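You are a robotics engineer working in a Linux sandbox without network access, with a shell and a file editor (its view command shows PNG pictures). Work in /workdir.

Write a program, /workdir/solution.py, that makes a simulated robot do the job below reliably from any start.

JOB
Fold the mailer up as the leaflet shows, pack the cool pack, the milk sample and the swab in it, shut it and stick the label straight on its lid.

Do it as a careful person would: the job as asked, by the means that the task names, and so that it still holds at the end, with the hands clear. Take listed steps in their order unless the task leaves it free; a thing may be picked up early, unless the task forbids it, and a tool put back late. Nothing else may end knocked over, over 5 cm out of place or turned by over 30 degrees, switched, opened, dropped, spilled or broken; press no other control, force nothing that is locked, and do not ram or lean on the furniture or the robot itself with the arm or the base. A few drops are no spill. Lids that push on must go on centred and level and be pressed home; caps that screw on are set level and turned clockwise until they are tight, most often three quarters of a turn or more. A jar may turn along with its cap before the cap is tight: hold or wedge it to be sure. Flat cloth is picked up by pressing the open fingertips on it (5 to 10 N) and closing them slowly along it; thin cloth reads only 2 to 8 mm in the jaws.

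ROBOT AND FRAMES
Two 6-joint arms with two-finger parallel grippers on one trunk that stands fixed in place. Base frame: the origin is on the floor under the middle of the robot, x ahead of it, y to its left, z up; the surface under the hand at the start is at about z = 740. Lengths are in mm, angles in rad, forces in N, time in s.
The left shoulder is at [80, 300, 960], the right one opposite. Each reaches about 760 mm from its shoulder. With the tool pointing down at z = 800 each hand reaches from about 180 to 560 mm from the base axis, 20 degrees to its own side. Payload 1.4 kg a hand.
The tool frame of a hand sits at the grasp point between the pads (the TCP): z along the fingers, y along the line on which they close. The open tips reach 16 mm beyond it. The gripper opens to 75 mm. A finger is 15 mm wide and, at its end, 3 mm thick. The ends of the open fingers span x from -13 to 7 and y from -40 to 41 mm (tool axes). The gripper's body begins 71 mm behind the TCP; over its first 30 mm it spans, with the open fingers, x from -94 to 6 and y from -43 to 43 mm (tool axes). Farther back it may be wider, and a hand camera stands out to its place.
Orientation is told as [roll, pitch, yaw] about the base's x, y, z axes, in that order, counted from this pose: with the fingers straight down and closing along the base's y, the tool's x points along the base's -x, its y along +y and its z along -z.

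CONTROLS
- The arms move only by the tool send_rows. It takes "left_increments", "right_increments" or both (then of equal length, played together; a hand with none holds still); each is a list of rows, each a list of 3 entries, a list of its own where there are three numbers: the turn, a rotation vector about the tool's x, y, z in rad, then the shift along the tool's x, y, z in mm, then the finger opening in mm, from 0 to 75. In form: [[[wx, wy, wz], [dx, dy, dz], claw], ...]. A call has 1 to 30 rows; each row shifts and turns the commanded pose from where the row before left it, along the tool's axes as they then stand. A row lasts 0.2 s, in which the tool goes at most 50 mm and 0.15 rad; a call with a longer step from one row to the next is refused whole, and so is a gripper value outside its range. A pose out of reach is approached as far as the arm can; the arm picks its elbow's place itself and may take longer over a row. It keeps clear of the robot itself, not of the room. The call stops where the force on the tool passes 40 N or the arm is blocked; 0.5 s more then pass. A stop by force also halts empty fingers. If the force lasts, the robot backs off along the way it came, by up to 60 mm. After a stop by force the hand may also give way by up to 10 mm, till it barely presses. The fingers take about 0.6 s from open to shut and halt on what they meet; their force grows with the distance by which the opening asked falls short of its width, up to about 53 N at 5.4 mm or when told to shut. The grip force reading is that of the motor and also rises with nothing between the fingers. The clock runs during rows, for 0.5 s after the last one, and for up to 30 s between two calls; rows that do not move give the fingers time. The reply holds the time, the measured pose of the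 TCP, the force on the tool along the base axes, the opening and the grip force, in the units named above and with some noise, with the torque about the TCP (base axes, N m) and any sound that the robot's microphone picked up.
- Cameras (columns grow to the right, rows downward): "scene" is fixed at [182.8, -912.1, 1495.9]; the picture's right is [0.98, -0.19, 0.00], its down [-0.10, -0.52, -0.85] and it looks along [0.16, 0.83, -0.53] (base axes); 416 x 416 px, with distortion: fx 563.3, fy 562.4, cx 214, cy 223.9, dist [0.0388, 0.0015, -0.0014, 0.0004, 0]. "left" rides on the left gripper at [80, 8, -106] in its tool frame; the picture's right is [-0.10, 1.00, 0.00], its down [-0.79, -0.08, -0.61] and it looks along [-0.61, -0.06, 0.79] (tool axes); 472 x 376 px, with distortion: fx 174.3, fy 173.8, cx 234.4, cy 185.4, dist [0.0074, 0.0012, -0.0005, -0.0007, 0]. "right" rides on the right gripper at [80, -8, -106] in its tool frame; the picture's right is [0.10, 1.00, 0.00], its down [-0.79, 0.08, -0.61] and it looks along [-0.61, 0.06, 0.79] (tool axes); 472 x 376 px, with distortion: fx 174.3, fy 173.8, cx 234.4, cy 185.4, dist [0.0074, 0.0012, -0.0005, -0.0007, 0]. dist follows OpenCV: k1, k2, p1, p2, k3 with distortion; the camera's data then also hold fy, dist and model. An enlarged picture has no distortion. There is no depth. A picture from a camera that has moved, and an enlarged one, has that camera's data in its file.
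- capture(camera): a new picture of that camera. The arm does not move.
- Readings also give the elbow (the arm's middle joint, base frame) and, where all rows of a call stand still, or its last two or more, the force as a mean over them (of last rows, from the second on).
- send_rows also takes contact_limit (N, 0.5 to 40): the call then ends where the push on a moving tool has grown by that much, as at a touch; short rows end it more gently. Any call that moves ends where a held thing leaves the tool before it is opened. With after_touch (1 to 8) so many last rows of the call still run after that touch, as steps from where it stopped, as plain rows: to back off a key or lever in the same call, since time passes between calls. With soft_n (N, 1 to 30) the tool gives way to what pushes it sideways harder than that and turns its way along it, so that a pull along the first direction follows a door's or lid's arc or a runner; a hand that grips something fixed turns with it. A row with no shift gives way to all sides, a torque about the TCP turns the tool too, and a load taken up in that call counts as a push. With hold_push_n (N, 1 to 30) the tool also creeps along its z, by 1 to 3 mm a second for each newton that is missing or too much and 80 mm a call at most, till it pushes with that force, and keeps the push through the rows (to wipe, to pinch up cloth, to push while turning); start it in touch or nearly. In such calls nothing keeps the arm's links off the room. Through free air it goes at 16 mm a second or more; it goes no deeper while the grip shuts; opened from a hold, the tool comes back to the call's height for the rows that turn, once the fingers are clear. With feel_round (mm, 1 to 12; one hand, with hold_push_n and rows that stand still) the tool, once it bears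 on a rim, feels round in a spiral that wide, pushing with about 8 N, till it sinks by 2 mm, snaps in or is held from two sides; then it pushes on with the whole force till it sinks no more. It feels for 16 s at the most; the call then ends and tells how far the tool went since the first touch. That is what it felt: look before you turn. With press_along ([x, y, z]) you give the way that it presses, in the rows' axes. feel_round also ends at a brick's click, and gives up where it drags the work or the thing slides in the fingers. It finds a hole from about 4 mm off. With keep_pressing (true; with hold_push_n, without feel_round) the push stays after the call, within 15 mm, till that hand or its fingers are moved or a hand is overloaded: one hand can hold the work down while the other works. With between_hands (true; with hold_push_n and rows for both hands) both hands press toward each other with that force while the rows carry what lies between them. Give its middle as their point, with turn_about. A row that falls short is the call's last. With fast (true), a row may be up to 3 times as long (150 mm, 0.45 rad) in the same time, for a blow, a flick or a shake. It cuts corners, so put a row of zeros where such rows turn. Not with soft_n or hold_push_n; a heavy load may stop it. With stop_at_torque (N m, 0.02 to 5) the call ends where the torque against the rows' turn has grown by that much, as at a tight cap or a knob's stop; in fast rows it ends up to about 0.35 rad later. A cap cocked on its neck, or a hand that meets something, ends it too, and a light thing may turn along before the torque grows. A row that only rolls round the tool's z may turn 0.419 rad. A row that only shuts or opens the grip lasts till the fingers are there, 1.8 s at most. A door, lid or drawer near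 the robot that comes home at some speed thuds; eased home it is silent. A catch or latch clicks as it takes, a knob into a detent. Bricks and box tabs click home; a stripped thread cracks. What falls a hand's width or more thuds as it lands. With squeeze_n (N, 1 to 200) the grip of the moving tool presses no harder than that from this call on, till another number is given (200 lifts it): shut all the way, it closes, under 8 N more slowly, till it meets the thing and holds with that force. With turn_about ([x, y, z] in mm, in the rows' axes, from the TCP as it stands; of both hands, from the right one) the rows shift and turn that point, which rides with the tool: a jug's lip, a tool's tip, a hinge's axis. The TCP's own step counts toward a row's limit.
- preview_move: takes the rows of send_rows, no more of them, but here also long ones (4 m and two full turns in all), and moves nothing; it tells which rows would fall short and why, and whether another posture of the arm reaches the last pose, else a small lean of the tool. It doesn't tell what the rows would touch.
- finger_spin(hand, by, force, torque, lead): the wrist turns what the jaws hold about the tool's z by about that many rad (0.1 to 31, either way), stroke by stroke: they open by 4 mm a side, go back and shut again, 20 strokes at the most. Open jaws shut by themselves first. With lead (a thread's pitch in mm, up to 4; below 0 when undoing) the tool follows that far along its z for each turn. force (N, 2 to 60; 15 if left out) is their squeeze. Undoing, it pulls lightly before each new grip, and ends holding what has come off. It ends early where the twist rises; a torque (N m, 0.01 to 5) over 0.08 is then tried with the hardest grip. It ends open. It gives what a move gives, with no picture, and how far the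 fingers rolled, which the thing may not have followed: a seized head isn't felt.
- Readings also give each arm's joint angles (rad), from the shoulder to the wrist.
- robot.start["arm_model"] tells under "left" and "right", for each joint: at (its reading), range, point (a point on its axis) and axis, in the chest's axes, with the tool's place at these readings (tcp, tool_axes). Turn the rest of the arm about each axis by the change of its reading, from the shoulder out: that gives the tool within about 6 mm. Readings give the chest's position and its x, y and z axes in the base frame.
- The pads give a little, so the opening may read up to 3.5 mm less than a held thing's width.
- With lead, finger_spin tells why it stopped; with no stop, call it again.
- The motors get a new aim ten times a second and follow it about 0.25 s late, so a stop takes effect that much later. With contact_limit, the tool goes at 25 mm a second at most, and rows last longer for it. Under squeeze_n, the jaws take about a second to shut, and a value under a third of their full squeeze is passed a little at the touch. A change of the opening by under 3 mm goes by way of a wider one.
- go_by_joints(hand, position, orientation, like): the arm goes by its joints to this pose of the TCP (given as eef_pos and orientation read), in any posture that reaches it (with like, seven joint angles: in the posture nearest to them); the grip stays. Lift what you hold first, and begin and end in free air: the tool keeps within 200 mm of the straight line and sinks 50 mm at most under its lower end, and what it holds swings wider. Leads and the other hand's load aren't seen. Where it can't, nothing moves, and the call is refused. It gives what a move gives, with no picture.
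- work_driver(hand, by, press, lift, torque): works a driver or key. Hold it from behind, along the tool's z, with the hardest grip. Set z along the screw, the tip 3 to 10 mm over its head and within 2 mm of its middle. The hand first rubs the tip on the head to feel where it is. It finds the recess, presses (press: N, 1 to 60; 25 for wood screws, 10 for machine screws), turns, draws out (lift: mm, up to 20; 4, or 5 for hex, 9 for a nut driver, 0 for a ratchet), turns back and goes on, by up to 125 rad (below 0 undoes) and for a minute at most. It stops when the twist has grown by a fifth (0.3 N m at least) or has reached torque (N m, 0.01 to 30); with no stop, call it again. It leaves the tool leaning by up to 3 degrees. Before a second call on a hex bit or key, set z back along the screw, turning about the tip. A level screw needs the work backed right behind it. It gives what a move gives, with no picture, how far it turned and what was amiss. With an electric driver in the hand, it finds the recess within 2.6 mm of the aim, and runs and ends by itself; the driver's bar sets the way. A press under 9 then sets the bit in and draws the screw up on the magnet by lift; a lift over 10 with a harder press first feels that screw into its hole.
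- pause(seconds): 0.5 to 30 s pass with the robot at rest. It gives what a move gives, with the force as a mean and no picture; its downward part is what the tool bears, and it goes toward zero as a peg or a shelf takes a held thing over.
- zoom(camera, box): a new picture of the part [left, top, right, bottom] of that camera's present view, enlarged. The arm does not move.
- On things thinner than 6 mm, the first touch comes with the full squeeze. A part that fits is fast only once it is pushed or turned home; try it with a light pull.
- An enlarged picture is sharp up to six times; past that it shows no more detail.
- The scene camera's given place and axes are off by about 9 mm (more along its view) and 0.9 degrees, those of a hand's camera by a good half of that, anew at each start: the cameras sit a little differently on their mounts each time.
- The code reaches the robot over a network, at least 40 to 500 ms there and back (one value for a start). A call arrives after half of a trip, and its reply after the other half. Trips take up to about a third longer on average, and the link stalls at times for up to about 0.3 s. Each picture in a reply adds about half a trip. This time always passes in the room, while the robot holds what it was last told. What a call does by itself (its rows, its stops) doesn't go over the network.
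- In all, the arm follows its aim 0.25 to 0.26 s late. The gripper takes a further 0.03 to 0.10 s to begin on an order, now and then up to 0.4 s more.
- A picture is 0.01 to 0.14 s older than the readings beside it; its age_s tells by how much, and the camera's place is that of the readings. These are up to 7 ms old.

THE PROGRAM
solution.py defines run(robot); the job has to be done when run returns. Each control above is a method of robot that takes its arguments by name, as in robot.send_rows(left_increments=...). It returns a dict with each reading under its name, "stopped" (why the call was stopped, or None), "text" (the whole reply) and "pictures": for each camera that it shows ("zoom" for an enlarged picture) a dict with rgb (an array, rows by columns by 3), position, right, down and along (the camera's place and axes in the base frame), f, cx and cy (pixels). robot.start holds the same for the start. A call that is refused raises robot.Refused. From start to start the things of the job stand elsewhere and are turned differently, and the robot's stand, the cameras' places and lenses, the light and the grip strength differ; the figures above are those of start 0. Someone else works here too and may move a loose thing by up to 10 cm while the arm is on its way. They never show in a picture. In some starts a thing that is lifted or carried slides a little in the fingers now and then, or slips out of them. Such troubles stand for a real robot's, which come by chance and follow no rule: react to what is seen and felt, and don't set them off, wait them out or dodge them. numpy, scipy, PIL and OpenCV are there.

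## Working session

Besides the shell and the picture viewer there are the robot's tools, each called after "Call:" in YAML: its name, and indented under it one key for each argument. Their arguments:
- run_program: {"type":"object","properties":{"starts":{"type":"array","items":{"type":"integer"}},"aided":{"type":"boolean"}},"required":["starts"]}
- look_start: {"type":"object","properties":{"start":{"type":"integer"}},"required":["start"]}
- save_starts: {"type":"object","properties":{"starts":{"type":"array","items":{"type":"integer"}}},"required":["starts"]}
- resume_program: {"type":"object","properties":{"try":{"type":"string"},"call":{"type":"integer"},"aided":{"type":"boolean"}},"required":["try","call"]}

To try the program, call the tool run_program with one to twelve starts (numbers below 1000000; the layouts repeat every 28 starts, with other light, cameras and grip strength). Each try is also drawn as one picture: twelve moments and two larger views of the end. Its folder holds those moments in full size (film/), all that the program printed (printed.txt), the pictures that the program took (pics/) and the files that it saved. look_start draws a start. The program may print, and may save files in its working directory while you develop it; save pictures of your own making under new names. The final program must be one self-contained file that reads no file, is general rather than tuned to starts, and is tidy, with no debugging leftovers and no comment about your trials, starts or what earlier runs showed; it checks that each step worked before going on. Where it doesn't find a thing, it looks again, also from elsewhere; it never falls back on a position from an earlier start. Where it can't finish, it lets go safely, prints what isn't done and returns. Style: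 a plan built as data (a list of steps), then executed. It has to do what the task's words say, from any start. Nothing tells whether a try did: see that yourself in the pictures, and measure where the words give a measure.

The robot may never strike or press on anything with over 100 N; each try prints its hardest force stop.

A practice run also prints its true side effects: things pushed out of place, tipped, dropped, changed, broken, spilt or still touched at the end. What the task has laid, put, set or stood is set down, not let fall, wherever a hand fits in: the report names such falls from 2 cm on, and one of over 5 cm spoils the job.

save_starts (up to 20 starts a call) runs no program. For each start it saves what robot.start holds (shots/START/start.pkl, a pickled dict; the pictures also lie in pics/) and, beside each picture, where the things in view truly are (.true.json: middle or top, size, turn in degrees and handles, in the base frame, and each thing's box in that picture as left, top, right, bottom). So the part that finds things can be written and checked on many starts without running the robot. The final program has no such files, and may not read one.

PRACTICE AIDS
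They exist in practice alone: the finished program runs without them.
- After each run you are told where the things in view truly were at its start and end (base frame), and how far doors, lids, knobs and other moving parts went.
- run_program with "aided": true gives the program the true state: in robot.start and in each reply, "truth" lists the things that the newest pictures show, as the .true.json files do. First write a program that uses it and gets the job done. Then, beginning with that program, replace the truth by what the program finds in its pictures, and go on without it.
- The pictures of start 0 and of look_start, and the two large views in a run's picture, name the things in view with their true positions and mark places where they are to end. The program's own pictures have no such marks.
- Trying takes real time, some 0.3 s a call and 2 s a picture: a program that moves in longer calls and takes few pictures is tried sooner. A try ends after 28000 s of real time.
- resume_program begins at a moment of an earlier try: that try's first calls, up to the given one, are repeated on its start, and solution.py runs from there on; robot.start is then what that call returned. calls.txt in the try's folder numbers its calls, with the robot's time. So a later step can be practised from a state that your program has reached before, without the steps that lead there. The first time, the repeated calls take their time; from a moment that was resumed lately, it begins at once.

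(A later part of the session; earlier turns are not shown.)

```bash
cd /workdir; cat src/e_vision.py
```

```text
# ---------------------------------------------------------------- seeing

USUAL_TINT = vec(0.02, 0, -0.08)
TABLE_GRID = lattice((60, -640), (900, 640), 5)
MID_TABLE = lattice((250, -440, TABLE), (600, 440, TABLE), 10).reshape(-1, 3)


def ramp(values, low, high):
    return ((values - low) / (high - low)).clip(0, 1)


class View:
    """A picture, the place of its camera, and the parts of it that the robot hides.

    Colours are logarithms, counted from the tint that this camera gives the card, and
    from the brightness that this picture gives the table.
    """

    def __init__(self, picture, place, tint=USUAL_TINT, slack=1.0):
        self.place, self.eye, self.tint, self.slack = place, place[:3, 3], tint, slack
        self.focal = vec(picture["f"], picture.get("fy", picture["f"]))
        self.centre = vec(picture["cx"], picture["cy"])
        self.distortion = picture.get("dist", np.zeros(5))
        logs = cv2.GaussianBlur(np.log(picture["rgb"].astype(np.float32) + 8), (0, 0), 0.6) - np.float32(tint)
        self.warmth = cv2.GaussianBlur(logs[..., 0] - logs[..., 2], (0, 0), 0.8)
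        self.hidden = np.zeros(self.warmth.shape, np.uint8)
        wood = self.overhead(self.warmth, MID_TABLE)[0] > 0.25
        table = self.read(logs[..., 1], self.project(MID_TABLE[wood])) if wood.sum() > 9 else logs[..., 1] - 0.3
        self.red, self.green, self.blue = cv2.split(logs - np.median(table))

    def move_to(self, place):
        self.place, self.eye = place, place[:3, 3]

    def local(self, points):
        return (points - self.eye) @ self.place[:3, :3]

    def pixels(self, local):
        k1, k2, p1, p2, k3 = self.distortion
        x, y = np.moveaxis(local[..., :2] / local[..., 2:].clip(1), -1, 0)
        r = (x * x + y * y).clip(None, 4)
        radial = 1 + r * (k1 + r * (k2 + r * k3))
        bent = np.stack([x * radial + 2 * p1 * x * y + p2 * (r + 2 * x * x),
                         y * radial + 2 * p2 * x * y + p1 * (r + 2 * y * y)], -1)
        return bent * self.focal + self.centre

    def project(self, points):
        return self.pixels(self.local(points))

    def read(self, image, pixels):
        return map_coordinates(image, np.moveaxis(pixels[..., ::-1], -1, 0), order=1, mode="nearest")

    def shows(self, pixels):
        inside = ((pixels > 2) & (pixels < np.subtract(self.hidden.shape[::-1], 3))).all(-1)
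        column, row = np.moveaxis(np.where(inside[..., None], pixels, 0).astype(int), -1, 0)
        return inside & (self.hidden[row, column] == 0)

    def hide(self, points, radius):
        local = self.local(points)
        local = local[local[:, 2] > 2 * radius]
        for (x, y), far in zip(self.pixels(local).clip(-5000, 5000), local):
            size = radius * self.focal[0] * norm(far) / far[2] ** 2
            cv2.circle(self.hidden, (int(x), int(y)), int(min(size, 300)) + 1, 1, -1)

    def colour(self, name):
        """How much each pixel is of this colour, from 0 to 1."""
        if name == "red":
            return ramp(self.red - self.green, 0.3, 0.6)
        if name == "green":
            return ramp(self.green - self.red, 0.1, 0.4) * ramp(self.green - self.blue, 0.03, 0.13)
        if name == "blue":
            return ramp(-self.warmth, 0.25, 0.6)
        if name == "wood":
            return ramp(self.warmth, 0.12, 0.32) * (1 - self.colour("red"))
        grey = (1 - ramp(abs(self.warmth), 0.15, 0.32)) * (1 - self.colour("green"))
        return grey * (ramp(self.green, -0.15, 0.1) if name == "pale" else ramp(-self.green, -0.1, 0.15))

    def tint_at(self, points):
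        pixels = self.project(points)
        pixels = pixels[self.shows(pixels)]
        return self.tint + [np.median(self.read(layer - self.green, pixels)) for layer in (self.red, self.green, self.blue)]

    def overhead(self, image, points):
        """What the picture has at these points of the room, and which of them it shows."""
        pixels = self.project(points)
        shown = self.shows(pixels)
        return self.read(image, pixels) * shown, shown


def overhead(views, image_of, grid, height):
    """What the views have, on average, at a level grid of points."""
    points = np.insert(grid, 2, height, -1)
    values, shown = np.sum([view.overhead(image_of(view), points) for view in views], 0)
    return values / (shown + 0.01)


def best_match(grid, maps, template, size, yaws):
    """Where on the grid and how turned a template fits the maps best, and how well (1 at the most)."""
    step = grid[1, 0, 0] - grid[0, 0, 0]
    square = step * lattice((-(size // step),) * 2, (size // step,) * 2, 1)
    found = []
    for yaw in yaws:
        scores = np.min([cv2.filter2D(np.float32(layer), -1, np.float32(kernel / kernel.clip(0).sum()))
                         for layer, kernel in zip(maps, template(square @ about(UP, yaw)[:2, :2]))], 0)
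        found.append((scores.max(), *grid[np.unravel_index(scores.argmax(), scores.shape)], yaw))
    score, x, y, yaw = max(found)
    return on_table(x, y, yaw), score


def find_blank(views):
    def template(points):
        card = (panel_at(points) >= 0).astype(np.uint8)
        return [2.5 * card - 1.5 * cv2.dilate(card, np.ones((13, 13)))]

    card = overhead(views, lambda view: (view.colour("pale") - view.colour("wood")) / 2, TABLE_GRID, TABLE)
    return best_match(TABLE_GRID, [card], template, 330, range(-180, 180, 4))


def mark_template(mark, points, soft):
    """Above zero just inside the mark's outline, below zero just outside it."""
    depth = mark.distance(points) / soft
    return -depth * np.exp(-depth ** 2 / 2) if mark.outlined else 1.0 * (depth < 0)


def find_marks(view, marks, level, allowed):
    """Roughly where, on the allowed cells of the table, a thing with these coloured marks is."""
    maps = [allowed * overhead([view], lambda view: view.colour(mark.colour), TABLE_GRID, level + mark.height)
            for mark in marks]
    size = 20 + max(abs(mark.middle) + mark.length / 2 for mark in marks)
    place, score = best_match(TABLE_GRID, maps, lambda points: [mark_template(mark, points, 8) for mark in marks],
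                              size, [0] if marks[0].round else range(-180, 180, 10))
    return pose(UP * (level - TABLE)) @ place, score


def fit_marks(views, marks, place, steps=(6, 4, 2, 1)):
    """Moves a thing's place, by ever smaller steps, till its marks fit best.  Also tells how well."""
    images = {(view, mark): view.colour(mark.colour) for view in views for mark in marks}

    def scores(mark, places, step):
        points = lattice((-70, -70), (120, 70), max(step, 1.5)).reshape(-1, 2)
        points = points[abs(mark.distance(points)) < 3 * step]
        weights = mark_template(mark, points, 1.2 * step)
        points = (np.c_[points, np.tile((mark.height, 1), (len(points), 1))] @ places.swapaxes(1, 2))[..., :3]
        kept = [weights * view.shows(view.project(points[len(points) // 2])) for view in views]
        fit = sum(view.read(images[view, mark], view.project(points)) @ own for view, own in zip(views, kept))
        return fit / max(np.clip(kept, 0, None).sum(), weights.clip(0).sum() / 2)

    for step in steps:
        turns = 0 if marks[0].round else 2
        shifts = step * lattice((-2, -2, -turns), (2, 2, turns), 1).reshape(-1, 3)
        places = np.array([place @ pose((x, y, 0), about(UP, yaw)) for x, y, yaw in shifts])
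        place = places[sum(scores(mark, places, step) for mark in marks if mark.outlined).argmax()]
    return place, min(scores(mark, place[None], 4)[0] for mark in marks)


def find_leaflet(views):
    """The middle of the leaflet's foot."""
    def template(points):
        ahead, aside = np.moveaxis(points, -1, 0)
        return [((abs(aside) < 215) & (0 < ahead) & (ahead < 40)) * 2.0 - ((abs(aside) < 250) & (abs(ahead) < 40))]

    pale = overhead(views, lambda view: 0.5 - view.colour("wood"), TABLE_GRID, TABLE)
    return best_match(TABLE_GRID, [pale * (TABLE_GRID[..., 0] > 530)], template, 260, range(-6, 7, 2))[0]


def find_table_edge(views):
    """The x at which the table's wood begins."""
    def like_table(view):
        return view.colour("wood") * (1 - ramp(abs(view.green), 0.25, 0.5))

    rows = overhead(views, like_table, TABLE_GRID[:70, 40:-40], TABLE).mean(1)
    return TABLE_GRID[gaussian_filter1d(rows, 1.5, order=1).argmax(), 0, 0]


def edge_offsets(view, edges, reach):
    """How far across each edge, within reach mm, the picture has one, and the trust in it."""
    pixels = view.project(edges.point)
    step = view.project(edges.point + edges.across) - pixels
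    scale = np.linalg.norm(step, axis=1)[:, None]
    offsets = np.linspace(-1, 1, 33) * (reach + 1.5 / scale)
    profile = view.read(view.blue - 0.6 * view.warmth, pixels[:, None] + offsets[..., None] * step[:, None])
    fall = -gaussian_filter1d(profile, 1.2, axis=1, order=1)
    peak = np.maximum(fall, -0.6 * fall * ~edges.lone[:, None]).argmax(1)
    offset = offsets[np.arange(len(peak)), peak]
    inner, outer = (pixels + offset[:, None] * step + side * 2.5 * step / scale for side in (-1, 1))
    contrast = abs(view.read(view.blue, inner) - view.read(view.blue, outer))
    on_wood = view.read(view.warmth, outer + 1.5 * step / scale) > 0.22
    trust = np.where(on_wood, edges.lone, 0.3 * (contrast / 0.15 - 0.3).clip(0, 1))
    valid = (peak > 0) & (peak < 32) & (view.read(view.warmth, inner - step / scale) < 0.22) & view.shows(inner) & view.shows(outer)
    return offset, trust * valid * (view.local(edges.point)[:, 2] > 40), 1 / scale[:, 0]


def fit_mailer(box, views, spread, reaches=(9, 6, 4, 3, 2, 2)):
    """Fits the mailer's place and folds, and within their slack the cameras, to the edges seen.

    spread tells by how much each may be off: x, y and yaw, then each panel's fold.  Returns
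    the fitted mailer, what is left of the spread, and the number of edge points that agree.
    """
    spread = np.r_[spread, np.outer([view.slack for view in views], [0.22] * 3 + [0.9] * 3).ravel()] + 1e-4
    change, own = np.zeros(len(spread)), 3 + len(NAMES)
    for reach in reaches:
        frames, rows = box.frames(), []
        axes = np.array([F[:3, :3] @ cross(panel.out, UP) for F, panel in zip(frames, PANELS.values())])
        hinges = np.array([apply(F, panel.hinge) for F, panel in zip(frames, PANELS.values())])
        for number, view in enumerate(views):
            edges = box.edges(view.eye, frames)
            offset, trust, grain = edge_offsets(view, edges, reach)
            moment = np.radians(cross(edges.point, edges.across))
            J = np.zeros((len(offset), len(spread)))
            J[:, :2] = edges.across[:, :2]
            J[:, 2] = np.radians(cross(edges.point - box.place[:3, 3], edges.across)[:, 2])
            J[:, 3:own] = (moment @ axes.T - edges.across @ np.radians(cross(axes, hinges)).T) * box.MOVED_BY[edges.panel]
            J[:, own + 6 * number:][:, :6] = -np.c_[np.radians(cross(edges.point - view.eye, edges.across)), edges.across]
            rows.append((J, offset, trust, np.hypot(grain / 2, reach / 4)))
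        J, offset, trust, noise = map(np.concatenate, zip(*rows))
        move = np.zeros(len(spread))
        for scale in (3, 2, 1.5, 1.5):
            weight = trust / (1 + ((offset - J @ move) / noise / scale) ** 2) ** 2 / (2 * noise) ** 2
            information = J.T @ (J * weight[:, None]) + np.diag(spread ** -2)
            move = np.linalg.solve(information, J.T @ (weight * offset) - change * spread ** -2)
        change += move
        box = Mailer(on_table(*box.place[:2, 3] + move[:2], heading(box.place) + move[2]),
                     {name: box.angles[name] + turn for name, turn in zip(NAMES, move[3:own])})
        for view, shift in zip(views, move[own:].reshape(-1, 6)):
            view.move_to(pose(view.eye + shift[3:], about(shift[:3], 1) @ view.place[:3, :3]))
    left = np.sqrt(np.diag(np.linalg.inv(information)))[:own]
    return box, left, (trust * (abs(offset - J @ move) < 2 * noise)).sum()


def agreement(box, views, panels=NAMES):
    """How many points on the edges of these panels the views bear out, and how many they should."""
    frames, found, expected = box.frames(), 0, 0
    for view in views:
        edges = box.edges(view.eye, frames, panels)
        offset, trust, _ = edge_offsets(view, edges, 5)
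        found += trust @ np.exp(-(offset / 2.5) ** 2 / 2)
        expected += view.shows(view.project(edges.point)) @ np.where(edges.lone, 1, 0.15)
    return found, expected


def outline_fit(view, edges, motions, soft):
    """How well the mailer's outline fits a view after each of these motions of the mailer."""
    card, score = gaussian_filter(view.colour("pale") - view.colour("wood"), 2), 0
    for side in (-1, 1):
        points = (edges.point + soft * side * edges.across)[edges.lone][::2]
        pixels = view.project(points @ motions[:, :3, :3].swapaxes(1, 2) + motions[:, None, :3, 3])
        score = score - side * (view.read(card, pixels) * view.shows(pixels)).sum(1)
    return score


def seek_mailer(box, views, far, step):
    """Where within far mm the mailer's outline fits best."""
    shifts = lattice((-far, -far, -far / 4), (far, far, far / 4), 1)[::step, ::step, ::step // 2].reshape(-1, 3)
    places = np.tile(box.place, (len(shifts), 1, 1))
    places[:, :2, 3] += shifts[:, :2]
    places[:, :3, :3] = Rotation.from_rotvec(shifts[:, 2:] * UP, degrees=True).as_matrix() @ box.place[:3, :3]
    scores = sum(outline_fit(view, box.edges(view.eye), places @ inverse(box.place), step) for view in views)
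    return Mailer(places[scores.argmax()], box.angles)


def swivel_to_blank(view, box):
    """Turns a camera that may be off by some degrees till the blank's outline fits roughly."""
    turns = np.tile(np.eye(4), (1089, 1, 1))
    turns[:, :3, :3] = Rotation.from_rotvec(1.6 * lattice((-5, -5, -4), (5, 5, 4), 1).reshape(-1, 3), degrees=True).as_matrix()
    scores = outline_fit(view, box.edges(view.eye), view.place @ turns @ inverse(view.place), 7)
    view.move_to(view.place @ inverse(turns[scores.argmax()]))


FINGERTIPS = np.array([(4.6, -39.75, 15.5), (4.6, 39.75, 15.5)])


def find_fingertips(view, mount):
    """The pixels of the two open fingertips, seen against card."""
    grey, tips = view.green, []
    for x, y in view.pixels(apply(inverse(mount), FINGERTIPS)).astype(int):
        left, top = max(x - 45, 0), max(y - 60, 0)
        patch = grey[top:y + 100, left:x + 45]
        dark = patch < (np.median(patch[:20]) + np.percentile(patch[-30:], 25)) / 2
        _, parts = cv2.connectedComponents(cv2.morphologyEx(dark.astype(np.uint8), cv2.MORPH_OPEN, np.ones((5, 5))))
        rows, columns = np.nonzero(parts == np.bincount(parts[-1], minlength=2)[1:].argmax() + 1)
        if not len(rows) or rows.min() < 10:
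            raise Trouble("the fingertips don't stand out")
        tips.append((left + columns[rows < rows.min() + 5].mean(), top + rows.min() - 0.5))
    return np.array(tips)


def calibrate(place, sightings, tips):
    """Finds each arm's faults, and the blank's place.

    sightings: (arm, joint readings, camera's pose in the blank's frame); tips: arm -> (view, pixels).
    Returns the blank's place, and by how many mm each sighting is off.
    """
    arms = list({arm: None for arm, _, _ in sightings})
    weights = [arm.weight(q) for arm, q, _ in sightings]
    known = {}

    def unpack(x):
        blank = on_table(*place[:2, 3] + 30 * x[:2], heading(place) + 5 * x[2])
        return blank, dict(zip(arms, FAULTS_USUAL + FAULTS_SPREAD * x[3:].reshape(len(arms), -1)))

    def cameras(arm, faults):
        key = arm, faults.tobytes()
        if key not in known:
            known[key] = [arm.camera(q, faults, weight) for (own, q, _), weight in zip(sightings, weights) if own is arm]
        return known[key]

    seen = np.array([camera for arm in arms for own, _, camera in sightings if own is arm])

    def misfits(x):
        blank, faults = unpack(x)
        off = np.linalg.inv(blank @ seen) @ np.concatenate([cameras(arm, faults[arm]) for arm in arms])
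        turn = np.c_[off[:, 2, 1], off[:, 0, 2], off[:, 1, 0]]
        aside = off[:, :3, 3] + cross(turn, vec(0, -110, 240))
        return np.c_[turn / 0.003, aside / 0.6]

    def residuals(x):
        faults = unpack(x)[1]
        at_tips = [view.pixels(apply(inverse(arm.mount @ twist(faults[arm][6:12])), FINGERTIPS)) - pixels
                   for arm, (view, pixels) in tips.items()]
        return np.r_[misfits(x).ravel(), np.ravel(at_tips) / 0.7, x]

    x = np.zeros(3 + 24 * len(arms))
    for loss in ("soft_l1", "cauchy"):
        x = least_squares(residuals, x, loss=loss, f_scale=2, ftol=1e-3, max_nfev=15).x
    blank, faults = unpack(x)
    for arm in arms:
        arm.faults = faults[arm]
    return blank, np.linalg.norm(misfits(x)[:, 3:], axis=1) * 0.6
```

```bash
cd /workdir; cat dev/h.py; echo ------; cat dev/full.py; echo -----; cat solution.py; echo ----; cat tmp/ed.py tmp/build.py; ls runs | tail -15; nproc; free -g
```

```text
"""development harness: logs against the truth"""
import sys,os,pickle,re,traceback,inspect,time,glob,copy
sys.path.insert(0,'/workdir/dev')
from sol import *
import sol
np.set_printoptions(precision=1,suppress=True,linewidth=200)
TN={'mailer front wall':'front','mailer back wall':'back','mailer lid':'lid','mailer tuck flap':'tuck'}
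for n,s in(('left',1),('right',-1)):
    for a,b in(('front ear','front ear'),('back ear','back ear'),('lid wing','wing'),('outer wall','outer'),('wall top','top'),('inner wall','inner')): TN[f'mailer {n} {a}']=(b,s)
def short(k): return k if isinstance(k,str) else 'lr'[k[1]<0]+''.join(w[0] for w in k[0].split())
LOG=None
def log(*a):
    global LOG
    if LOG is None: LOG=open('log.txt','w')
    print(re.sub(r'\[ ','[',re.sub(' +',' ',' '.join(map(str,a)))).replace('. ',' ').replace('.]',']'),file=LOG,flush=True)
def true_place(tr):
    A=[];B=[]
    for t in tr:
        k=TN.get(t['name'])
        if k and PANELS[k].parent=='floor': A.append(PANELS[k].hinge[:2]); B.append(t['pivot'][:2])
    if len(A)<2:
        m=[t for t in tr if t['name']=='mailer']
        return on_table(*m[0]['centre'][:2],m[0]['yaw']+90) if m else None
    A=np.array(A);B=np.array(B,float); a=A-A.mean(0); b=B-B.mean(0); th=np.arctan2((a[:,0]*b[:,1]-a[:,1]*b[:,0]).sum(),(a*b).sum())
    return on_table(*(B.mean(0)-rot([0,0,th])[:2,:2]@A.mean(0)),np.degrees(th))
def xyy(D): return '(%.1f,%.1f,%.1f)'%(D[0,3],D[1,3],heading(D))
class DevRig(Rig):
    n=0; job=None; ang={}; things={}; P=None; shown={}; gauge=np.eye(4); chop=0; last=None; verbose=1
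    def absorb(s,r):
        if r.get('truth'):
            tr=r['truth']; s.ang={**s.ang,**{TN[t['name']]:t['now'] for t in tr if t['name'] in TN}}
            s.things={**s.things,**{t['name']:t for t in tr if t['name'] not in TN}}
            P=true_place(tr)
            if P is not None: s.P=P
    def call(s,name,**k):
        s.n+=1
        try: r=Rig.call(s,name,**k)
        except Trouble as e: s.n-=0; log('   REFUSED',e); raise
        s.absorb(r)
        if name=='preview_move':
            if 'fall short' in r['text']: log('   pv',r['text'][:200].replace('\n',' '))
        else:
            ex=[l for l in r['text'].split('\n') if not l.startswith(('left_','right_','time','chest','stops so far','left joints','right joints'))]
            if ex and 'time' in r and name in('send_rows','pause','go_by_joints'): log('   !!',str(ex)[:200])
        return r
    def picture(s,*a):
        s.last=Rig.picture(s,*a); return s.last
    def true_box(s): return Mailer(s.gauge@s.P,s.ang)
    def true_thing(s,n):
        t=s.things[n]; return s.gauge@pose((*t['centre'][:2],t['centre'][2]-(ITEMS[n].height/2 if n in ITEMS else 0)),about(UP,t['yaw']+90*(n=='label')))
    def state(s):
        new={k:v for k,v in s.ang.items() if abs(v-s.shown.get(k,0))>1.5}
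        o=' '.join(f'{short(k)}={v:.0f}' for k,v in new.items()); s.shown={**s.shown,**new}
        if s.P is not None and s.job.box:
            D=inverse(s.job.box.place)@s.gauge@s.P
            if norm(D[:2,3])>2 or abs(heading(D))>1.2: o='M(%.0f,%.0f,%.0f) '%(D[0,3],D[1,3],heading(D))+o
        m=s.things.get('mailer')
        if m and m['tilt']: o=f"t{m['tilt']} "+o
        return o
    def move(s,paths,*a,**k):
        n=max(map(len,paths.values())); fs=[]; f=sys._getframe(1)
        while f and len(fs)<7: fs.append(f.f_code.co_name); f=f.f_back
        if s.chop and n>s.chop and 'travel' not in fs[:2]:
            for i in range(0,n,s.chop): s.move({h:p[i:i+s.chop] or [At()] for h,p in paths.items()},*a,**k)
            return
        tag=[f for f in fs if f not in('go','both','move','play')][0]
        try: Rig.move(s,paths,*a,**k)
        finally:
            j=s.job
            if j.box and j.label is not None and s.verbose:
                old=s.shown; st=s.state()
                if tag not in('travel','lift_off') or old!=s.shown: log(s.n,tag,*[f"{a.name[0]}{j.where(a)[:3,3].round()}e{(j.where(a)-j.aimed(a))[:3,3].round()}"+(f"d{norm((a.sent-s.read(a))[:3,3]):.0f}" if norm((a.sent-s.read(a))[:3,3])>12 else '')+(f"g{s.width(a)}" if a.grip>0 or s.width(a)>.3 else '') for a in paths],'|',st)
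sol.Rig=DevRig
class Dev(Job):
    kept=[]
    def view(s,arm,*a,**k):
        v=Job.view(s,arm,*a,**k); v.raw=(s.rig.n,arm.name,{k:x for k,x in s.rig.last.items()},v.place.copy(),v.tint,v.slack,np.packbits(v.hidden)); return v
    def dump(s,tag,views,**more):
        r=s.rig; pickle.dump(dict(views=[v.raw for v in views if hasattr(v,'raw')],ang=r.ang,P=r.P,gauge=r.gauge,things=r.things,**more),open(f'{tag}{r.n:04d}.pkl','wb'))
    def save(s,tag=''):
        r=s.rig.robot; rd=s.rig.reading; s.rig.robot=None; s.rig.reading=None
        pickle.dump(s,open(f'state{s.rig.n}.pkl','wb')); s.rig.robot=r; s.rig.reading=rd; log('=====',s.rig.n,tag,'t=%.0f cpu=%.0f'%(rd['time'],time.process_time()))
BRIEF=None
def brief(*a):
    global BRIEF
    if BRIEF is None: BRIEF=open('brief.txt','w')
    print(*a,file=BRIEF,flush=True); log('##',*a)
class Watch(Dev):
    """the real job, compared with the truth; cheat mends what the eyes get wrong"""
    cheat=1
    def calibrate_arms(s):
        Dev.calibrate_arms(s); r=s.rig
        if r.P is not None: r.gauge=s.box.place@inverse(r.P); brief('gauge',xyy(inverse(r.P)@s.box.place))
    def survey_table(s):
        Dev.survey_table(s); s.views=[]; brief('edge',s.edge,'leaflet',xyy(s.leaflet),*[n[:4]+xyy(inverse(s.rig.true_thing(n))@P) for n,P in s.items.items() if n in s.rig.things])
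    def scan(s,*a):
        v=Dev.scan(s,*a); s.dump('scan',v); return v
    def inspect(s,arm,n,place):
        P=Dev.inspect(s,arm,n,place); r=s.rig
        if n in r.things:
            T=r.true_thing(n); brief(' ',r.n,'inspect',n,xyy(inverse(T)@P),'moved %.0f'%norm((P-place)[:2,3]))
            if s.cheat and norm((T-P)[:2,3])>12: brief('  FIX'); return T
        return P
    def track(s,views,far):
        prior=copy.deepcopy(s.box); s.dump('look',views,prior=prior,unsure=s.unsure,far=far); t=time.time(); ok=Dev.track(s,views,far); r=s.rig
        if r.P is None: return ok
        T=r.true_box(); D=inverse(T.place)@s.box.place; bad={k:s.box.angles[k]-T.angles[k] for k in NAMES if abs(s.box.angles[k]-T.angles[k])>(8 if k[0] in('top','inner') else 4)}
        fix=s.cheat and (not ok or norm(D[:2,3])>4 or abs(heading(D))>2.5 or any(abs(bad.get(k,0))>10 for k in s.unsure))
        brief(' ',r.n,'look','' if ok else 'UNSURE',xyy(D),'drift%.0f'%norm((T.place-prior.place)[:2,3]),' '.join(f'{short(k)}={T.angles[k]:.0f}' for k in s.unsure),'| err',' '.join(f'{short(k)}{v:+.0f}' for k,v in bad.items()),'FIX'*bool(fix))
        if fix: s.box=T; return True
        return ok
    def final_views(s):
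        with suppress(Trouble): s.let_go(); s.dump('final',s.box_views(),box=s.box)
    def slide(s,route): brief(' ',s.rig.n,'slide to',xyy(route[-1])); Dev.slide(s,route)
    def carry(s,n,g):
        Dev.carry(s,n,g)
        if n in s.rig.things: brief(' ',s.rig.n,'carried',n,xyy(s.items[n]),'err',xyy(inverse(s.items[n])@s.rig.true_thing(n)),'tilt',s.rig.things[n]['tilt'])
def play_plan(j,first=0,last=99):
    sol.print=lambda *a:brief('  TROUBLE',j.rig.n,blame()[:230])
    for i,st in list(enumerate(PLAN))[first:last]:
        if i>1: j.save(f'before {i}')
        brief(i,st.words,'@',j.rig.n)
        if not j.perform(st._replace(action=getattr(type(j),st.action.__name__))): brief('GAVE UP'); break
    j.save('end')
    if last>50: j.final_views()
    j.stand_back(); r=j.rig
    if r.P is not None:
        T=r.true_box(); brief('END cpu%.0f'%time.process_time(),' '.join(f'{short(k)}={v:.0f}' for k,v in T.angles.items()),*[n[:4]+xyy(inverse(T.place)@r.true_thing(n)) for n in [*ITEMS,'label'] if n in r.things])
def unraw(raw):
    n,name,p,place,white,slack,hid=raw; v=View(p,place.copy(),white-white[1],slack); v.hidden=np.unpackbits(hid)[:v.red.size].reshape(v.red.shape); v.rgb=p['rgb']; v.name=name; return v
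def begin(robot,state=None,cls=Dev):
    if state:
        j=pickle.load(open(glob.glob(f'/workdir/runs/{state[0]}*/state{state[1]}.pkl')[0],'rb')); j.rig.robot=robot; j.rig.reading=robot.start; j.__class__=cls; return j
    j=cls(robot); j.rig.job=j; j.rig.absorb(robot.start); return j
def blame(): return ''.join(traceback.format_exc().splitlines(True)[-1:]).strip()+' @ '+' < '.join(f'{f.name}:{f.lineno}' for f in traceback.extract_tb(sys.exc_info()[2])[::-1])
def guarded(f):
    def run(robot):
        try: f(robot)
        except Exception: brief('CRASH',blame())
    return run
------
import sys; sys.path.insert(0,'/workdir/dev')
from h import *
@guarded
def run(robot):
    play_plan(begin(robot,cls=Watch))
-----
import sys; sys.path.insert(0,'/workdir/dev')
from h import *
@guarded
def run(robot):
    play_plan(begin(robot,cls=Watch))
----
import sys,glob
def sub(a,b,n=1):
    fs=[f for f in glob.glob('/workdir/src/*.py')+['/workdir/dev/h.py'] if a in open(f).read()]
    assert len(fs)==1,(len(fs),a[:80])
    s=open(fs[0]).read(); assert n is None or s.count(a)==n,(s.count(a),a[:80]); open(fs[0],'w').write(s.replace(a,b))
def method(name,new):
    """replace a def (by exact 'def name(' ) with new text"""
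    import re
    fs=[f for f in glob.glob('/workdir/src/*.py') if re.search(r'^ {0,4}def '+name+r'\(',open(f).read(),re.M)]
    assert len(fs)==1,(fs,name)
    L=open(fs[0]).read().split('\n'); i=[k for k,l in enumerate(L) if re.match(r' {0,4}def '+name+r'\(',l)]; assert len(i)==1,i; i=i[0]
    ind=len(L[i])-len(L[i].lstrip()); j=i+1
    while j<len(L) and (not L[j].strip() or len(L[j])-len(L[j].lstrip())>ind): j+=1
    while not L[j-1].strip(): j-=1
    new=new.strip('\n')
    L[i:j+(0 if new else 1)]=new.split('\n') if new else []; open(fs[0],'w').write('\n'.join(L))
def build():
    exec(open('/workdir/tmp/build.py').read())
import glob
s=''.join(open(f).read() for f in sorted(glob.glob('/workdir/src/*.py')))
open('/workdir/dev/sol.py','w').write(s.rstrip()+'\n')
067_start7
068_start7
069_start7
070_start7
071_start7
072_start0
072_start1
072_start10
072_start12
072_start19
072_start22
072_start25
072_start4
072_start6
072_start9
2
               total        used        free      shared  buff/cache   available
Mem:               3           0           3           0           0           3
Swap:              0           0           0
```

```bash
cd /workdir; cat runs/072_start19/brief.txt | cut -c1-200; awk '/before 13/,/before 15/' runs/072_start19/log.txt | cut -c1-220
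```

```text
0 measure the arms against the blank @ 0
gauge (8.6,2.0,0.4)
1 find the things on the table @ 136
  157 inspect label (-1.0,-1.1,-0.4) moved 3
edge 210.0 leaflet (710.0,-65.0,0.0) cool(-5.7,0.1,3.6) milk(2.1,-0.5,33.6) swab(-4.0,-0.7,-1.4)
2 lift the front wall off the table @ 157
  160 inspect cool pack (-1.7,-0.1,0.6) moved 4
  171 carried cool pack (400.0,340.0,0.0) err (2.9,-2.5,0.4) tilt 0
  174 inspect milk sample (1.8,1.7,33.6) moved 2
  185 carried milk sample (280.0,320.0,0.0) err (-3.0,-2.4,-32.6) tilt 0
  188 inspect swab (-3.0,1.3,-1.4) moved 2
  199 carried swab (560.0,240.0,180.0) err (3.4,0.4,0.4) tilt 0
  199 slide to (370.0,15.0,0.0)
  214 look  (1.2,0.2,-0.2) drift14  | err  
  240 look  (1.4,-0.4,-0.3) drift2 front=22 | err  
3 fold the front wall up @ 240
  258 look  (1.5,-0.2,-0.2) drift0 front=89 lfe=-23 rfe=-23 | err  
4 fold the left front ear in @ 258
  274 look  (1.5,0.0,-0.2) drift2 lfe=87 front=78 | err  
5 fold the right front ear in @ 274
  290 look  (1.3,-0.5,-0.2) drift2 rfe=90 front=73 | err  
6 stand the front wall upright @ 290
  308 look  (1.1,0.1,-0.3) drift1 front=90 | err  
7 lift the left back ear @ 308
  326 look  (0.9,0.4,-0.3) drift1 lbe=22 | err front-5 
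8 fold the left back ear @ 326
  342 look  (0.9,0.4,-0.2) drift1 lbe=89 | err front-5 
9 lift the right back ear @ 342
  360 look  (1.2,-0.3,-0.3) drift1 rbe=22 | err front-6 
10 fold the right back ear @ 360
  377 look  (1.4,-0.6,-0.3) drift1 rbe=89 | err front-6 
11 lift the left side off the table @ 377
  395 look  (1.5,-0.5,-0.3) drift2 lo=0 lt=-2 li=2 | err front-6 
  TROUBLE 395 sol.Trouble: the left inner still lies on the table @ check_raised:1657 < lift_side:1727 < perform:1964
  401 look  (1.5,-0.3,-0.3) drift2  | err front-5 
  419 look  (1.5,-0.1,-0.2) drift1 lo=0 lt=2 li=14 | err front-6 li-9 
12 lift the right side off the table @ 419
  437 look  (1.3,-0.4,-0.3) drift2 ro=0 rt=2 ri=2 | err front-6 lt+8 
  TROUBLE 437 sol.Trouble: the right inner still lies on the table @ check_raised:1657 < lift_side:1727 < perform:1964
  443 look  (1.4,-0.3,-0.3) drift1  | err front-6 lt+8 
  461 look  (1.2,-0.3,-0.4) drift1 ro=0 rt=8 ri=6 | err front-6 lt+8 
13 raise the back wall and roll the right side over its ears @ 461
  474 look  (0.2,1.8,-0.2) drift2 back=91 | err front-7 lt+8 
  500 look  (1.5,0.9,-0.2) drift3 ro=90 rt=84 ri=96 | err lt+9 
14 roll the left side over its ears @ 500
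  533 look  (0.1,-0.9,-0.0) drift3 lo=90 lt=85 li=95 | err lfe-7 lbe-13 lo-7 rfe-4 rt+9 
15 pack the cool pack @ 533
  536 inspect cool pack (-0.7,1.7,-0.4) moved 2
  547 carried cool pack (380.3,-29.7,-0.3) err (1.2,1.0,0.7) tilt 0
  553 look  (-0.1,-0.6,-0.1) drift1  | err tuck+5 lfe-8 lbe-12 lo-4 rfe-6 ro-4 rt+10 
16 pack the milk sample @ 553
  556 inspect milk sample (0.4,3.1,32.6) moved 1
  569 carried milk sample (379.4,31.7,-120.3) err (-1.6,3.4,-33.3) tilt 0
  575 look  (-0.2,-0.7,-0.0) drift2  | err tuck+5 lfe-8 lbe-12 lo-5 rfe-6 ro-4 
17 pack the swab @ 575
  578 inspect swab (-1.4,3.6,-0.4) moved 4
  596 inspect swab (-7.0,-0.9,-0.4) moved 88
  607 carried swab (378.4,-21.4,136.0) err (9.7,4.3,5.4) tilt 0
  613 look  (0.6,0.4,-0.2) drift1  | err tuck+5 lfe-8 lbe-11 lo-6 rfe-7 ro-5 
18 fold the lid's left wing @ 613
  629 look  (0.8,-2.1,-0.3) drift6 lw=94 lid=-1 | err tuck+7 lfe-8 lbe-11 lo-4 rfe-7 ro-5 
19 fold the lid's right wing @ 629
  645 look  (0.5,1.6,0.1) drift7 rw=92 lid=-2 | err tuck+4 lfe-7 lbe-8 lw-5 lo-6 rfe-8 ro-5 
20 fold the tuck flap @ 645
  661 look  (0.1,0.9,0.1) drift3 tuck=49 lid=-1 | err lfe-8 lbe-9 rfe-8 
21 shut the lid @ 661
  677 look  (-0.9,-0.4,-0.3) drift1 lid=98 tuck=80 | err lfe-8 lbe-10 rfe-8 
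22 stick the label on the lid @ 677
  680 inspect label (-1.0,-2.1,-0.4) moved 1
END cpu80 floor=0 front=87 back=84 lid=98 tuck=80 lfe=90 lbe=90 lw=94 lo=90 lt=84 li=95 rfe=90 rbe=90 rw=92 ro=90 rt=88 ri=92 cool(4.8,-34.9,2.3) milk(5.2,35.1,-153.7) swab(-4.6,-16.1,133.3) labe(0.3,
===== 461 before 13 t=706 cpu=38
## 13 raise the back wall and roll the right side over its ears @ 461
464 pinch r[94 -90 37]e[-2 -2 -0]g1.9 | 
465 swing_back r[55 -90 51]e[-4 -2 -2]g1.9 | M(-4,-2,0) back=45
468 pinch l[58 88 56]e[-1 1 3]g2.0 | M(-4,-0,0) 
469 release r[27 -89 89]e[-1 -2 1]g23.9 | M(-4,-0,0) 
470 swing_back l[24 89 40]e[2 1 3]g1.8 | M(2,-0,1) back=91
471 raise_back l[25 99 39]e[1 2 2]d20g1.8 | lbe=75
## 474 look (0.2,1.8,-0.2) drift2 back=91 | err front-7 lt+8 
478 stand_strip r[-10 -59 91]e[-2 -1 1] | M(-3,0,-2) ro=90 rt=40 ri=16 lbe=76
480 stand_strip r[-10 -159 95]e[-2 -3 -1] | M(-3,0,-2) ro=48 rt=23 ri=9
482 roll_strip r[-14 -82 19]e[-6 0 2]g23.4 | M(-3,0,-2) ro=90 rt=93 ri=68
 !! ['stopped in row 2 (right hand): the held thing left the tool; the commanded pose is now the measured one']
484 lock_strip r[-9 -86 26]e[-1 1 -0]g20.9 | t1 rt=77 ri=91
485 lock_strip r[-15 -93 5]e[-7 -6 -2]g15.1 | M(1,-2,-1) ri=102
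486 lock_strip r[-10 -88 24]e[-2 -2 -2]g20.4 | M(1,-2,-1) 
 !! ['heard: click, click']
487 lock_strip r[-20 -93 5]e[-12 -6 -2]g15.8 | M(2,-2,-1) rt=80 ri=100
488 lock_strip r[-10 -88 74]e[-2 -2 -2]g22.2 | M(2,-1,-1) 
489 lock_strip r[-10 -87 67]e[-2 -2 -0]g2.7 | M(2,-1,-1) 
490 lock_strip r[-13 -91 60]e[-5 -6 -2]d25g2.7 | M(2,-1,-1) 
491 lift_off r[-9 -88 84]e[-1 -3 -3]g3.1 | M(2,-1,-1) rt=84 ri=96
492 release l[-4 102 74]e[-1 0 -3]g23.9 | M(2,-2,-0) 
495 travel l[0 186 150]e[0 1 0]g23.9 | M(2,-2,-0) front=85 back=88
## 500 look (1.5,0.9,-0.2) drift3 ro=90 rt=84 ri=96 | err lt+9 
===== 500 before 14 t=794 cpu=40
## 14 roll the left side over its ears @ 500
503 pinch r[-60 -34 39]e[-0 1 1]g2.6 | front=88 back=84
504 close_side r[-60 -36 38]e[0 -1 0]g2.6 | 
508 stand_strip l[-8 59 90]e[0 -0 -0] | M(1,-2,-0) li=58 lfe=89 lo=82 lt=17 lbe=88
510 stand_strip l[-8 156 93]e[-0 -0 -1] | M(1,-2,-0) li=32 lfe=87 lo=43 lt=6
512 roll_strip l[-14 83 12]e[-6 0 -4]g22.0 | li=116 lfe=90 lo=90 lt=52
513 lock_strip l[-11 83 24]e[-3 -4 -2]g18.5 | li=119 lt=50
514 lock_strip l[-13 88 5]e[-5 1 -2]g14.8 | lt=57 lbe=90
515 lock_strip l[-9 84 25]e[-1 -3 -1]g20.9 | lt=48
516 lock_strip l[-15 86 5]e[-7 -1 -2]g15.7 | M(1,-3,-0) li=116 lt=60
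517 lock_strip l[-8 82 24]e[0 -4 -2]g20.7 | M(2,-3,-0) li=114 lt=52
518 lock_strip l[-18 89 3]e[-10 2 -4]d15g15.0 | M(1,-2,-0) li=119 lt=59
519 lock_strip l[-9 82 23]e[-1 -4 -3]g20.9 | M(2,-2,-0) li=117 lt=52
520 lock_strip l[-11 87 6]e[-3 0 -1]g14.8 | M(2,-3,-0) li=120 lt=59
521 lock_strip l[-7 81 24]e[1 -5 -2]g21.2 | M(2,-3,-0) li=115 lt=51
 !! ['heard: click, click']
522 lock_strip l[-18 87 4]e[-10 0 -3]g14.8 | M(2,-3,-0) li=97 lt=83
523 lock_strip l[-7 86 74]e[1 -0 -2]g21.6 | M(2,-3,-0) 
524 lock_strip l[-7 85 67]e[1 -0 0]g3.2 | M(2,-3,-0) 
525 lock_strip l[-9 87 61]e[-1 2 -1]d29g3.2 | M(2,-3,-0) li=95 lt=85
527 release r[-60 -60 77]e[1 0 -1]g24.5 | M(2,-3,-0) 
## 533 look (0.1,-0.9,-0.0) drift3 lo=90 lt=85 li=95 | err lfe-7 lbe-13 lo-7 rfe-4 rt+9 
===== 533 before 15 t=886 cpu=43
```

```bash
cd /workdir; awk '/before 13/,/TROUBLE/' runs/072_start1/log.txt | cut -c1-220 | head -60; ls runs/072_start1 | head -50
```

```text
===== 512 before 13 t=799 cpu=45
## 13 raise the back wall and roll the right side over its ears @ 512
515 pinch r[96 -86 39]e[-0 1 2]g2.0 | M(-2,-1,0) 
516 swing_back r[56 -87 53]e[-3 1 1]g2.0 | M(-5,0,0) back=45
519 pinch l[55 87 54]e[-4 -0 1]g1.9 | M(-5,-1,0) lbe=90
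520 shift_held l[102 89 54]e[-7 0 1]g1.9 r[103 -88 53]e[-7 -1 0]g2.0 | M(39,1,1) 
521 release r[37 -86 94]e[1 1 -1]g23.8 | M(-11,-0,0) 
522 swing_back l[20 87 39]e[-2 -1 2]g1.9 | M(1,-4,2) back=91 lbe=88 lid=-7
523 raise_back l[21 97 38]e[-3 -0 0]d19g1.9 | M(3,-5,4) lbe=72
525 travel r[0 -184 151]e[0 1 1]g23.5 | M(4,-6,4) lid=-1
## 526 look (0.1,2.9,0.1) drift7 back=91 | err front-9 
530 stand_strip r[-8 -58 91]e[0 2 2] | M(-3,-1,-2) ro=87 rt=11 ri=57
532 stand_strip r[-7 -156 92]e[1 1 -1] | M(-2,-1,-1) ro=48 rt=2 ri=31
534 roll_strip r[-15 -82 12]e[-7 0 -5]g22.4 | M(-7,2,-5) ro=90 rt=58 lbe=76 ri=111
535 lock_strip r[-9 -84 25]e[-1 3 -1]g20.9 | t1 M(-4,-1,-3) rt=54 lbe=74 ri=114
536 lock_strip r[-15 -87 4]e[-7 0 -3]g14.5 | M(-4,0,-3) rt=57 ri=120
537 lock_strip r[-10 -86 25]e[-2 1 -1]g21.2 | t1 M(-1,-2,-1) rt=49 lbe=72
538 lock_strip r[-19 -89 4]e[-11 -2 -3]g15.9 | rt=56 ri=121
539 lock_strip r[-10 -87 24]e[-2 -1 -2]g21.5 | t1 M(2,-4,1) rt=48 lbe=70 ri=118
540 lock_strip r[-27 -92 1]e[-19 -5 -6]d16g15.2 | M(1,-3,1) rt=58
541 lock_strip r[-14 -92 23]e[-6 -5 -3]g19.1 | t1 M(5,-5,3) rt=52 ri=121
542 lock_strip r[-13 -94 9]e[-5 -7 2]g15.6 | M(6,-3,3) rt=60 ri=119
543 lock_strip r[-11 -87 25]e[-3 -1 -1]g21.6 | M(5,-2,3) rt=50 ri=116
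544 lock_strip r[-22 -90 3]e[-14 -3 -4]g15.6 | M(4,-2,2) rt=57 ri=119
545 lock_strip r[-9 -87 76]e[-1 -1 -0]g21.8 | t1 M(4,-3,2) ro=67 rt=33 ri=74
546 lock_strip r[-7 -85 69]e[1 1 2]g3.4 | M(4,-3,2) ro=57 rt=35 ri=82
547 lock_strip r[-11 -81 62]e[-3 5 0]d41g3.4 | M(3,-3,2) rfe=104 ro=65
548 lift_off r[-8 -84 87]e[0 1 -0]g3.4 | M(4,-3,2) rfe=89 ro=52 rt=32 ri=72
549 release l[-1 106 76]e[-2 -1 -1]g24.1 | M(1,-3,1) 
551 travel l[-2 183 152]e[-2 -2 2]g24.1 | M(1,-3,1) front=83 back=44
## 555 look (0.9,0.6,0.2) drift3 ro=52 rt=32 ri=72 | err back+44 lbe+4 
## TROUBLE 555 sol.Trouble: the right outer stands at only 51 degrees @ check:1648 < close_side:1825 < perform:1964
brief.txt
calls.txt
film
film.png
final0681.pkl
log.txt
look0187.pkl
look0202.pkl
look0217.pkl
look0235.pkl
look0241.pkl
look0259.pkl
look0278.pkl
look0293.pkl
look0335.pkl
look0351.pkl
look0369.pkl
look0384.pkl
look0402.pkl
look0418.pkl
look0436.pkl
look0452.pkl
look0470.pkl
look0488.pkl
look0494.pkl
look0512.pkl
look0526.pkl
look0555.pkl
look0561.pkl
look0585.pkl
look0593.pkl
look0622.pkl
look0628.pkl
look0650.pkl
look0675.pkl
pics
printed.txt
scan0130.pkl
scan0139.pkl
scan0305.pkl
solution.py
state142.pkl
state259.pkl
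state278.pkl
state335.pkl
state351.pkl
state369.pkl
state402.pkl
state418.pkl
state436.pkl
```

```bash
cd /workdir; for r in 19 1 9 22; do echo == $r; awk '/before 11/,/before 13/' runs/072_start$r/log.txt | grep -E "prise|look" | sed -E 's/ [lr]\[[-0-9 ]*\]e\[[-0-9 ]*\](d[0-9]+)? \|/ |/' | cut -c1-120 | awk 'NR%1==0' | grep -vE "\[[-0-9]+ [-0-9]+ [-0-2]+\]e" ; done; head -c 600 runs/072_start1/calls.txt
```

```text
== 19
385 prise l[2 176 34]e[2 -1 -0]d28g61.2 | li=17 lt=14
386 prise l[4 149 52]e[4 -14 -1]g60.4 | li=2 lt=-2
387 prise l[-0 199 54]e[-0 1 1]g60.4 | 
## 395 look (1.5,-0.5,-0.3) drift2 lo=0 lt=-2 li=2 | err front-6 
## 401 look (1.5,-0.3,-0.3) drift2 | err front-5 
408 prise l[1 184 3]e[1 -2 1]d29g61.4 | 
409 prise l[1 175 35]e[1 -1 0]d27g61.3 | li=18 lt=14
410 prise l[1 162 53]e[1 -1 0]d14g60.5 | li=36 lo=3
411 prise l[-1 200 54]e[-1 1 0]g60.2 | li=14 lo=0 lt=2
## 419 look (1.5,-0.1,-0.2) drift1 lo=0 lt=2 li=14 | err front-6 li-9 
427 prise r[0 -177 35]e[0 0 0]d29g60.1 | rt=15 ri=15
428 prise r[4 -151 53]e[4 12 -0]g59.7 | rt=2 ri=2
429 prise r[-2 -198 55]e[-2 0 1]g59.7 | 
## 437 look (1.3,-0.4,-0.3) drift2 ro=0 rt=2 ri=2 | err front-6 lt+8 
## 443 look (1.4,-0.3,-0.3) drift1 | err front-6 lt+8 
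450 prise r[0 -184 3]e[0 1 1]d30g60.1 | 
451 prise r[1 -174 33]e[1 3 -1]d27g60.5 | rt=18 ri=17
452 prise r[1 -163 53]e[1 -1 -1]d15g59.8 | ro=5 rt=26 ri=21
453 prise r[-3 -200 54]e[-3 -1 1]g59.5 | ro=0 rt=8 ri=6
## 461 look (1.2,-0.3,-0.4) drift1 ro=0 rt=8 ri=6 | err front-6 lt+8 
== 1
458 prise l[-1 188 3]e[-1 -2 0]g60.2 | 
459 prise l[-1 185 3]e[-1 -0 0]d28g61.1 | 
460 prise l[-0 176 35]e[-0 -0 0]d26g60.7 | lt=16 li=16
461 prise l[-1 162 53]e[-1 -0 0]d13g60.3 | lt=18 li=36
462 prise l[-3 200 54]e[-3 1 0]g59.9 | lt=3 li=13
## 470 look (1.3,1.0,0.1) drift2 lo=0 lt=3 li=13 | err front-7 
478 prise r[2 -176 34]e[2 1 -0]d29g60.9 | rt=15 ri=17
479 prise r[6 -146 54]e[6 16 1]g59.8 | rt=-2 ri=6
480 prise r[-1 -198 53]e[-1 1 0]g59.8 | 
## 488 look (1.3,0.4,0.1) drift2 ro=0 rt=-2 ri=6 | err front-7 
## 494 look (1.2,0.5,0.1) drift1 | err front-6 
502 prise r[3 -173 34]e[3 4 -0]d27g60.7 | rt=13 ri=24
503 prise r[2 -157 53]e[2 5 -0]g60.5 | ro=2 rt=14 ri=43
504 prise r[-2 -198 54]e[-2 1 0]g59.7 | ro=0 rt=0 ri=18
## 512 look (1.5,0.4,0.1) drift1 ro=0 rt=0 ri=18 | err front-7 
== 9
373 prise l[3 174 35]e[3 -3 0]d26g60.9 | lt=16 li=17
374 prise l[4 147 52]e[4 -15 -1]g60.3 | lt=-0 li=2
375 prise l[1 198 54]e[1 -1 1]g60.3 | 
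## 383 look (0.8,0.8,0.0) drift1 lo=0 lt=-0 li=2 | err 
## 389 look (0.9,0.8,0.0) drift1 | err 
397 prise l[3 173 34]e[3 -4 -1]d25g60.9 | lt=15 li=19
398 prise l[3 161 52]e[3 -1 -1]d12g60.6 | lo=3 lt=19 li=31
399 prise l[-0 198 54]e[-0 -1 0]g60.2 | lo=0 lt=4 li=11
## 407 look (1.1,0.7,0.1) drift1 lo=0 lt=4 li=11 | err 
415 prise r[-1 -176 32]e[-1 1 -3]d30g60.4 | rt=14 ri=14
416 prise r[2 -149 51]e[2 14 -2]g60.0 | rt=2 ri=3
417 prise r[-3 -198 53]e[-3 1 -1]g60.0 | 
## 425 look (1.0,-0.4,-0.0) drift1 ro=0 rt=2 ri=3 | err 
## 431 look (1.1,-0.2,-0.0) drift1 | err 
438 prise r[-1 -182 3]e[-1 3 1]d29g60.8 | 
439 prise r[-1 -172 33]e[-1 4 -2]d26g60.2 | rt=16 ri=18
440 prise r[-1 -161 51]e[-1 1 -2]d13g60.1 | rt=24 ri=25 ro=4
441 prise r[-3 -198 52]e[-3 0 -1]g59.9 | rt=7 ri=8 ro=0
## 449 look (1.1,-0.2,-0.1) drift1 ro=0 rt=7 ri=8 | err 
== 22
374 prise l[-2 196 3]e[-2 6 1]d13g60.1 | 
375 prise l[-1 185 4]e[-1 0 2]d32g60.5 | 
376 prise l[-1 178 33]e[-1 1 -1]d31g60.5 | li=14 lt=14
377 prise l[5 152 52]e[5 -11 -1]g59.8 | li=3 lt=2
378 prise l[-2 199 54]e[-2 0 0]g59.8 | 
## 386 look (0.7,-0.3,0.4) drift1 lo=0 lt=2 li=3 | err front-4 
## 392 look (0.7,-0.0,0.4) drift1 | err 
398 prise l[-2 194 3]e[-2 4 1]g60.0 | 
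399 prise l[-1 184 4]e[-1 -1 2]d31g60.6 | 
400 prise l[-1 175 34]e[-1 -2 -1]d28g60.2 | li=17 lt=16
401 prise l[-1 162 52]e[-1 -1 -1]d14g60.2 | li=24 lt=27 lo=2
402 prise l[-2 201 52]e[-2 2 -1]g59.3 | li=8 lt=9 lo=0
## 410 look (0.8,-0.7,0.4) drift1 lo=0 lt=9 li=8 | err 
417 prise r[-3 -182 3]e[-3 3 0]d29g61.3 | 
418 prise r[-2 -176 32]e[-2 1 -3]d29g61.0 | rt=14 ri=14
419 prise r[-3 -164 51]e[-3 -2 -3]d17g60.9 | rt=20 ri=26
420 prise r[-2 -199 53]e[-2 -1 -0]g60.3 | rt=5 ri=8
## 428 look (0.8,-0.7,0.3) drift1 ro=0 rt=5 ri=8 | err front-5 
1 0.1 s capture
2 0.4 s capture
3 0.6 s capture
4 1.3 s preview_move
5 3.8 s send_rows
6 4.6 s preview_move
7 8.7 s send_rows
8 8.9 s capture
9 9.2 s preview_move
10 11.3 s send_rows
11 11.5 s capture
12 11.9 s preview_move
13 14.2 s send_rows
14 14.3 s capture
15 14.7 s preview_move
16 17.2 s send_rows
17 17.4 s capture
18 17.9 s preview_move
19 20.6 s send_rows
20 20.8 s capture
21 21.3 s preview_move
22 24.8 s send_rows
23 25.0 s capture
24 25.4 s preview_move
25 27.7 s send_rows
26 27.8 s capture
27 28.2 s preview_move
28 30.3 s send_rows
29 30.5 s capture
30 31.0 s preview_move
31 33.6 s 
```

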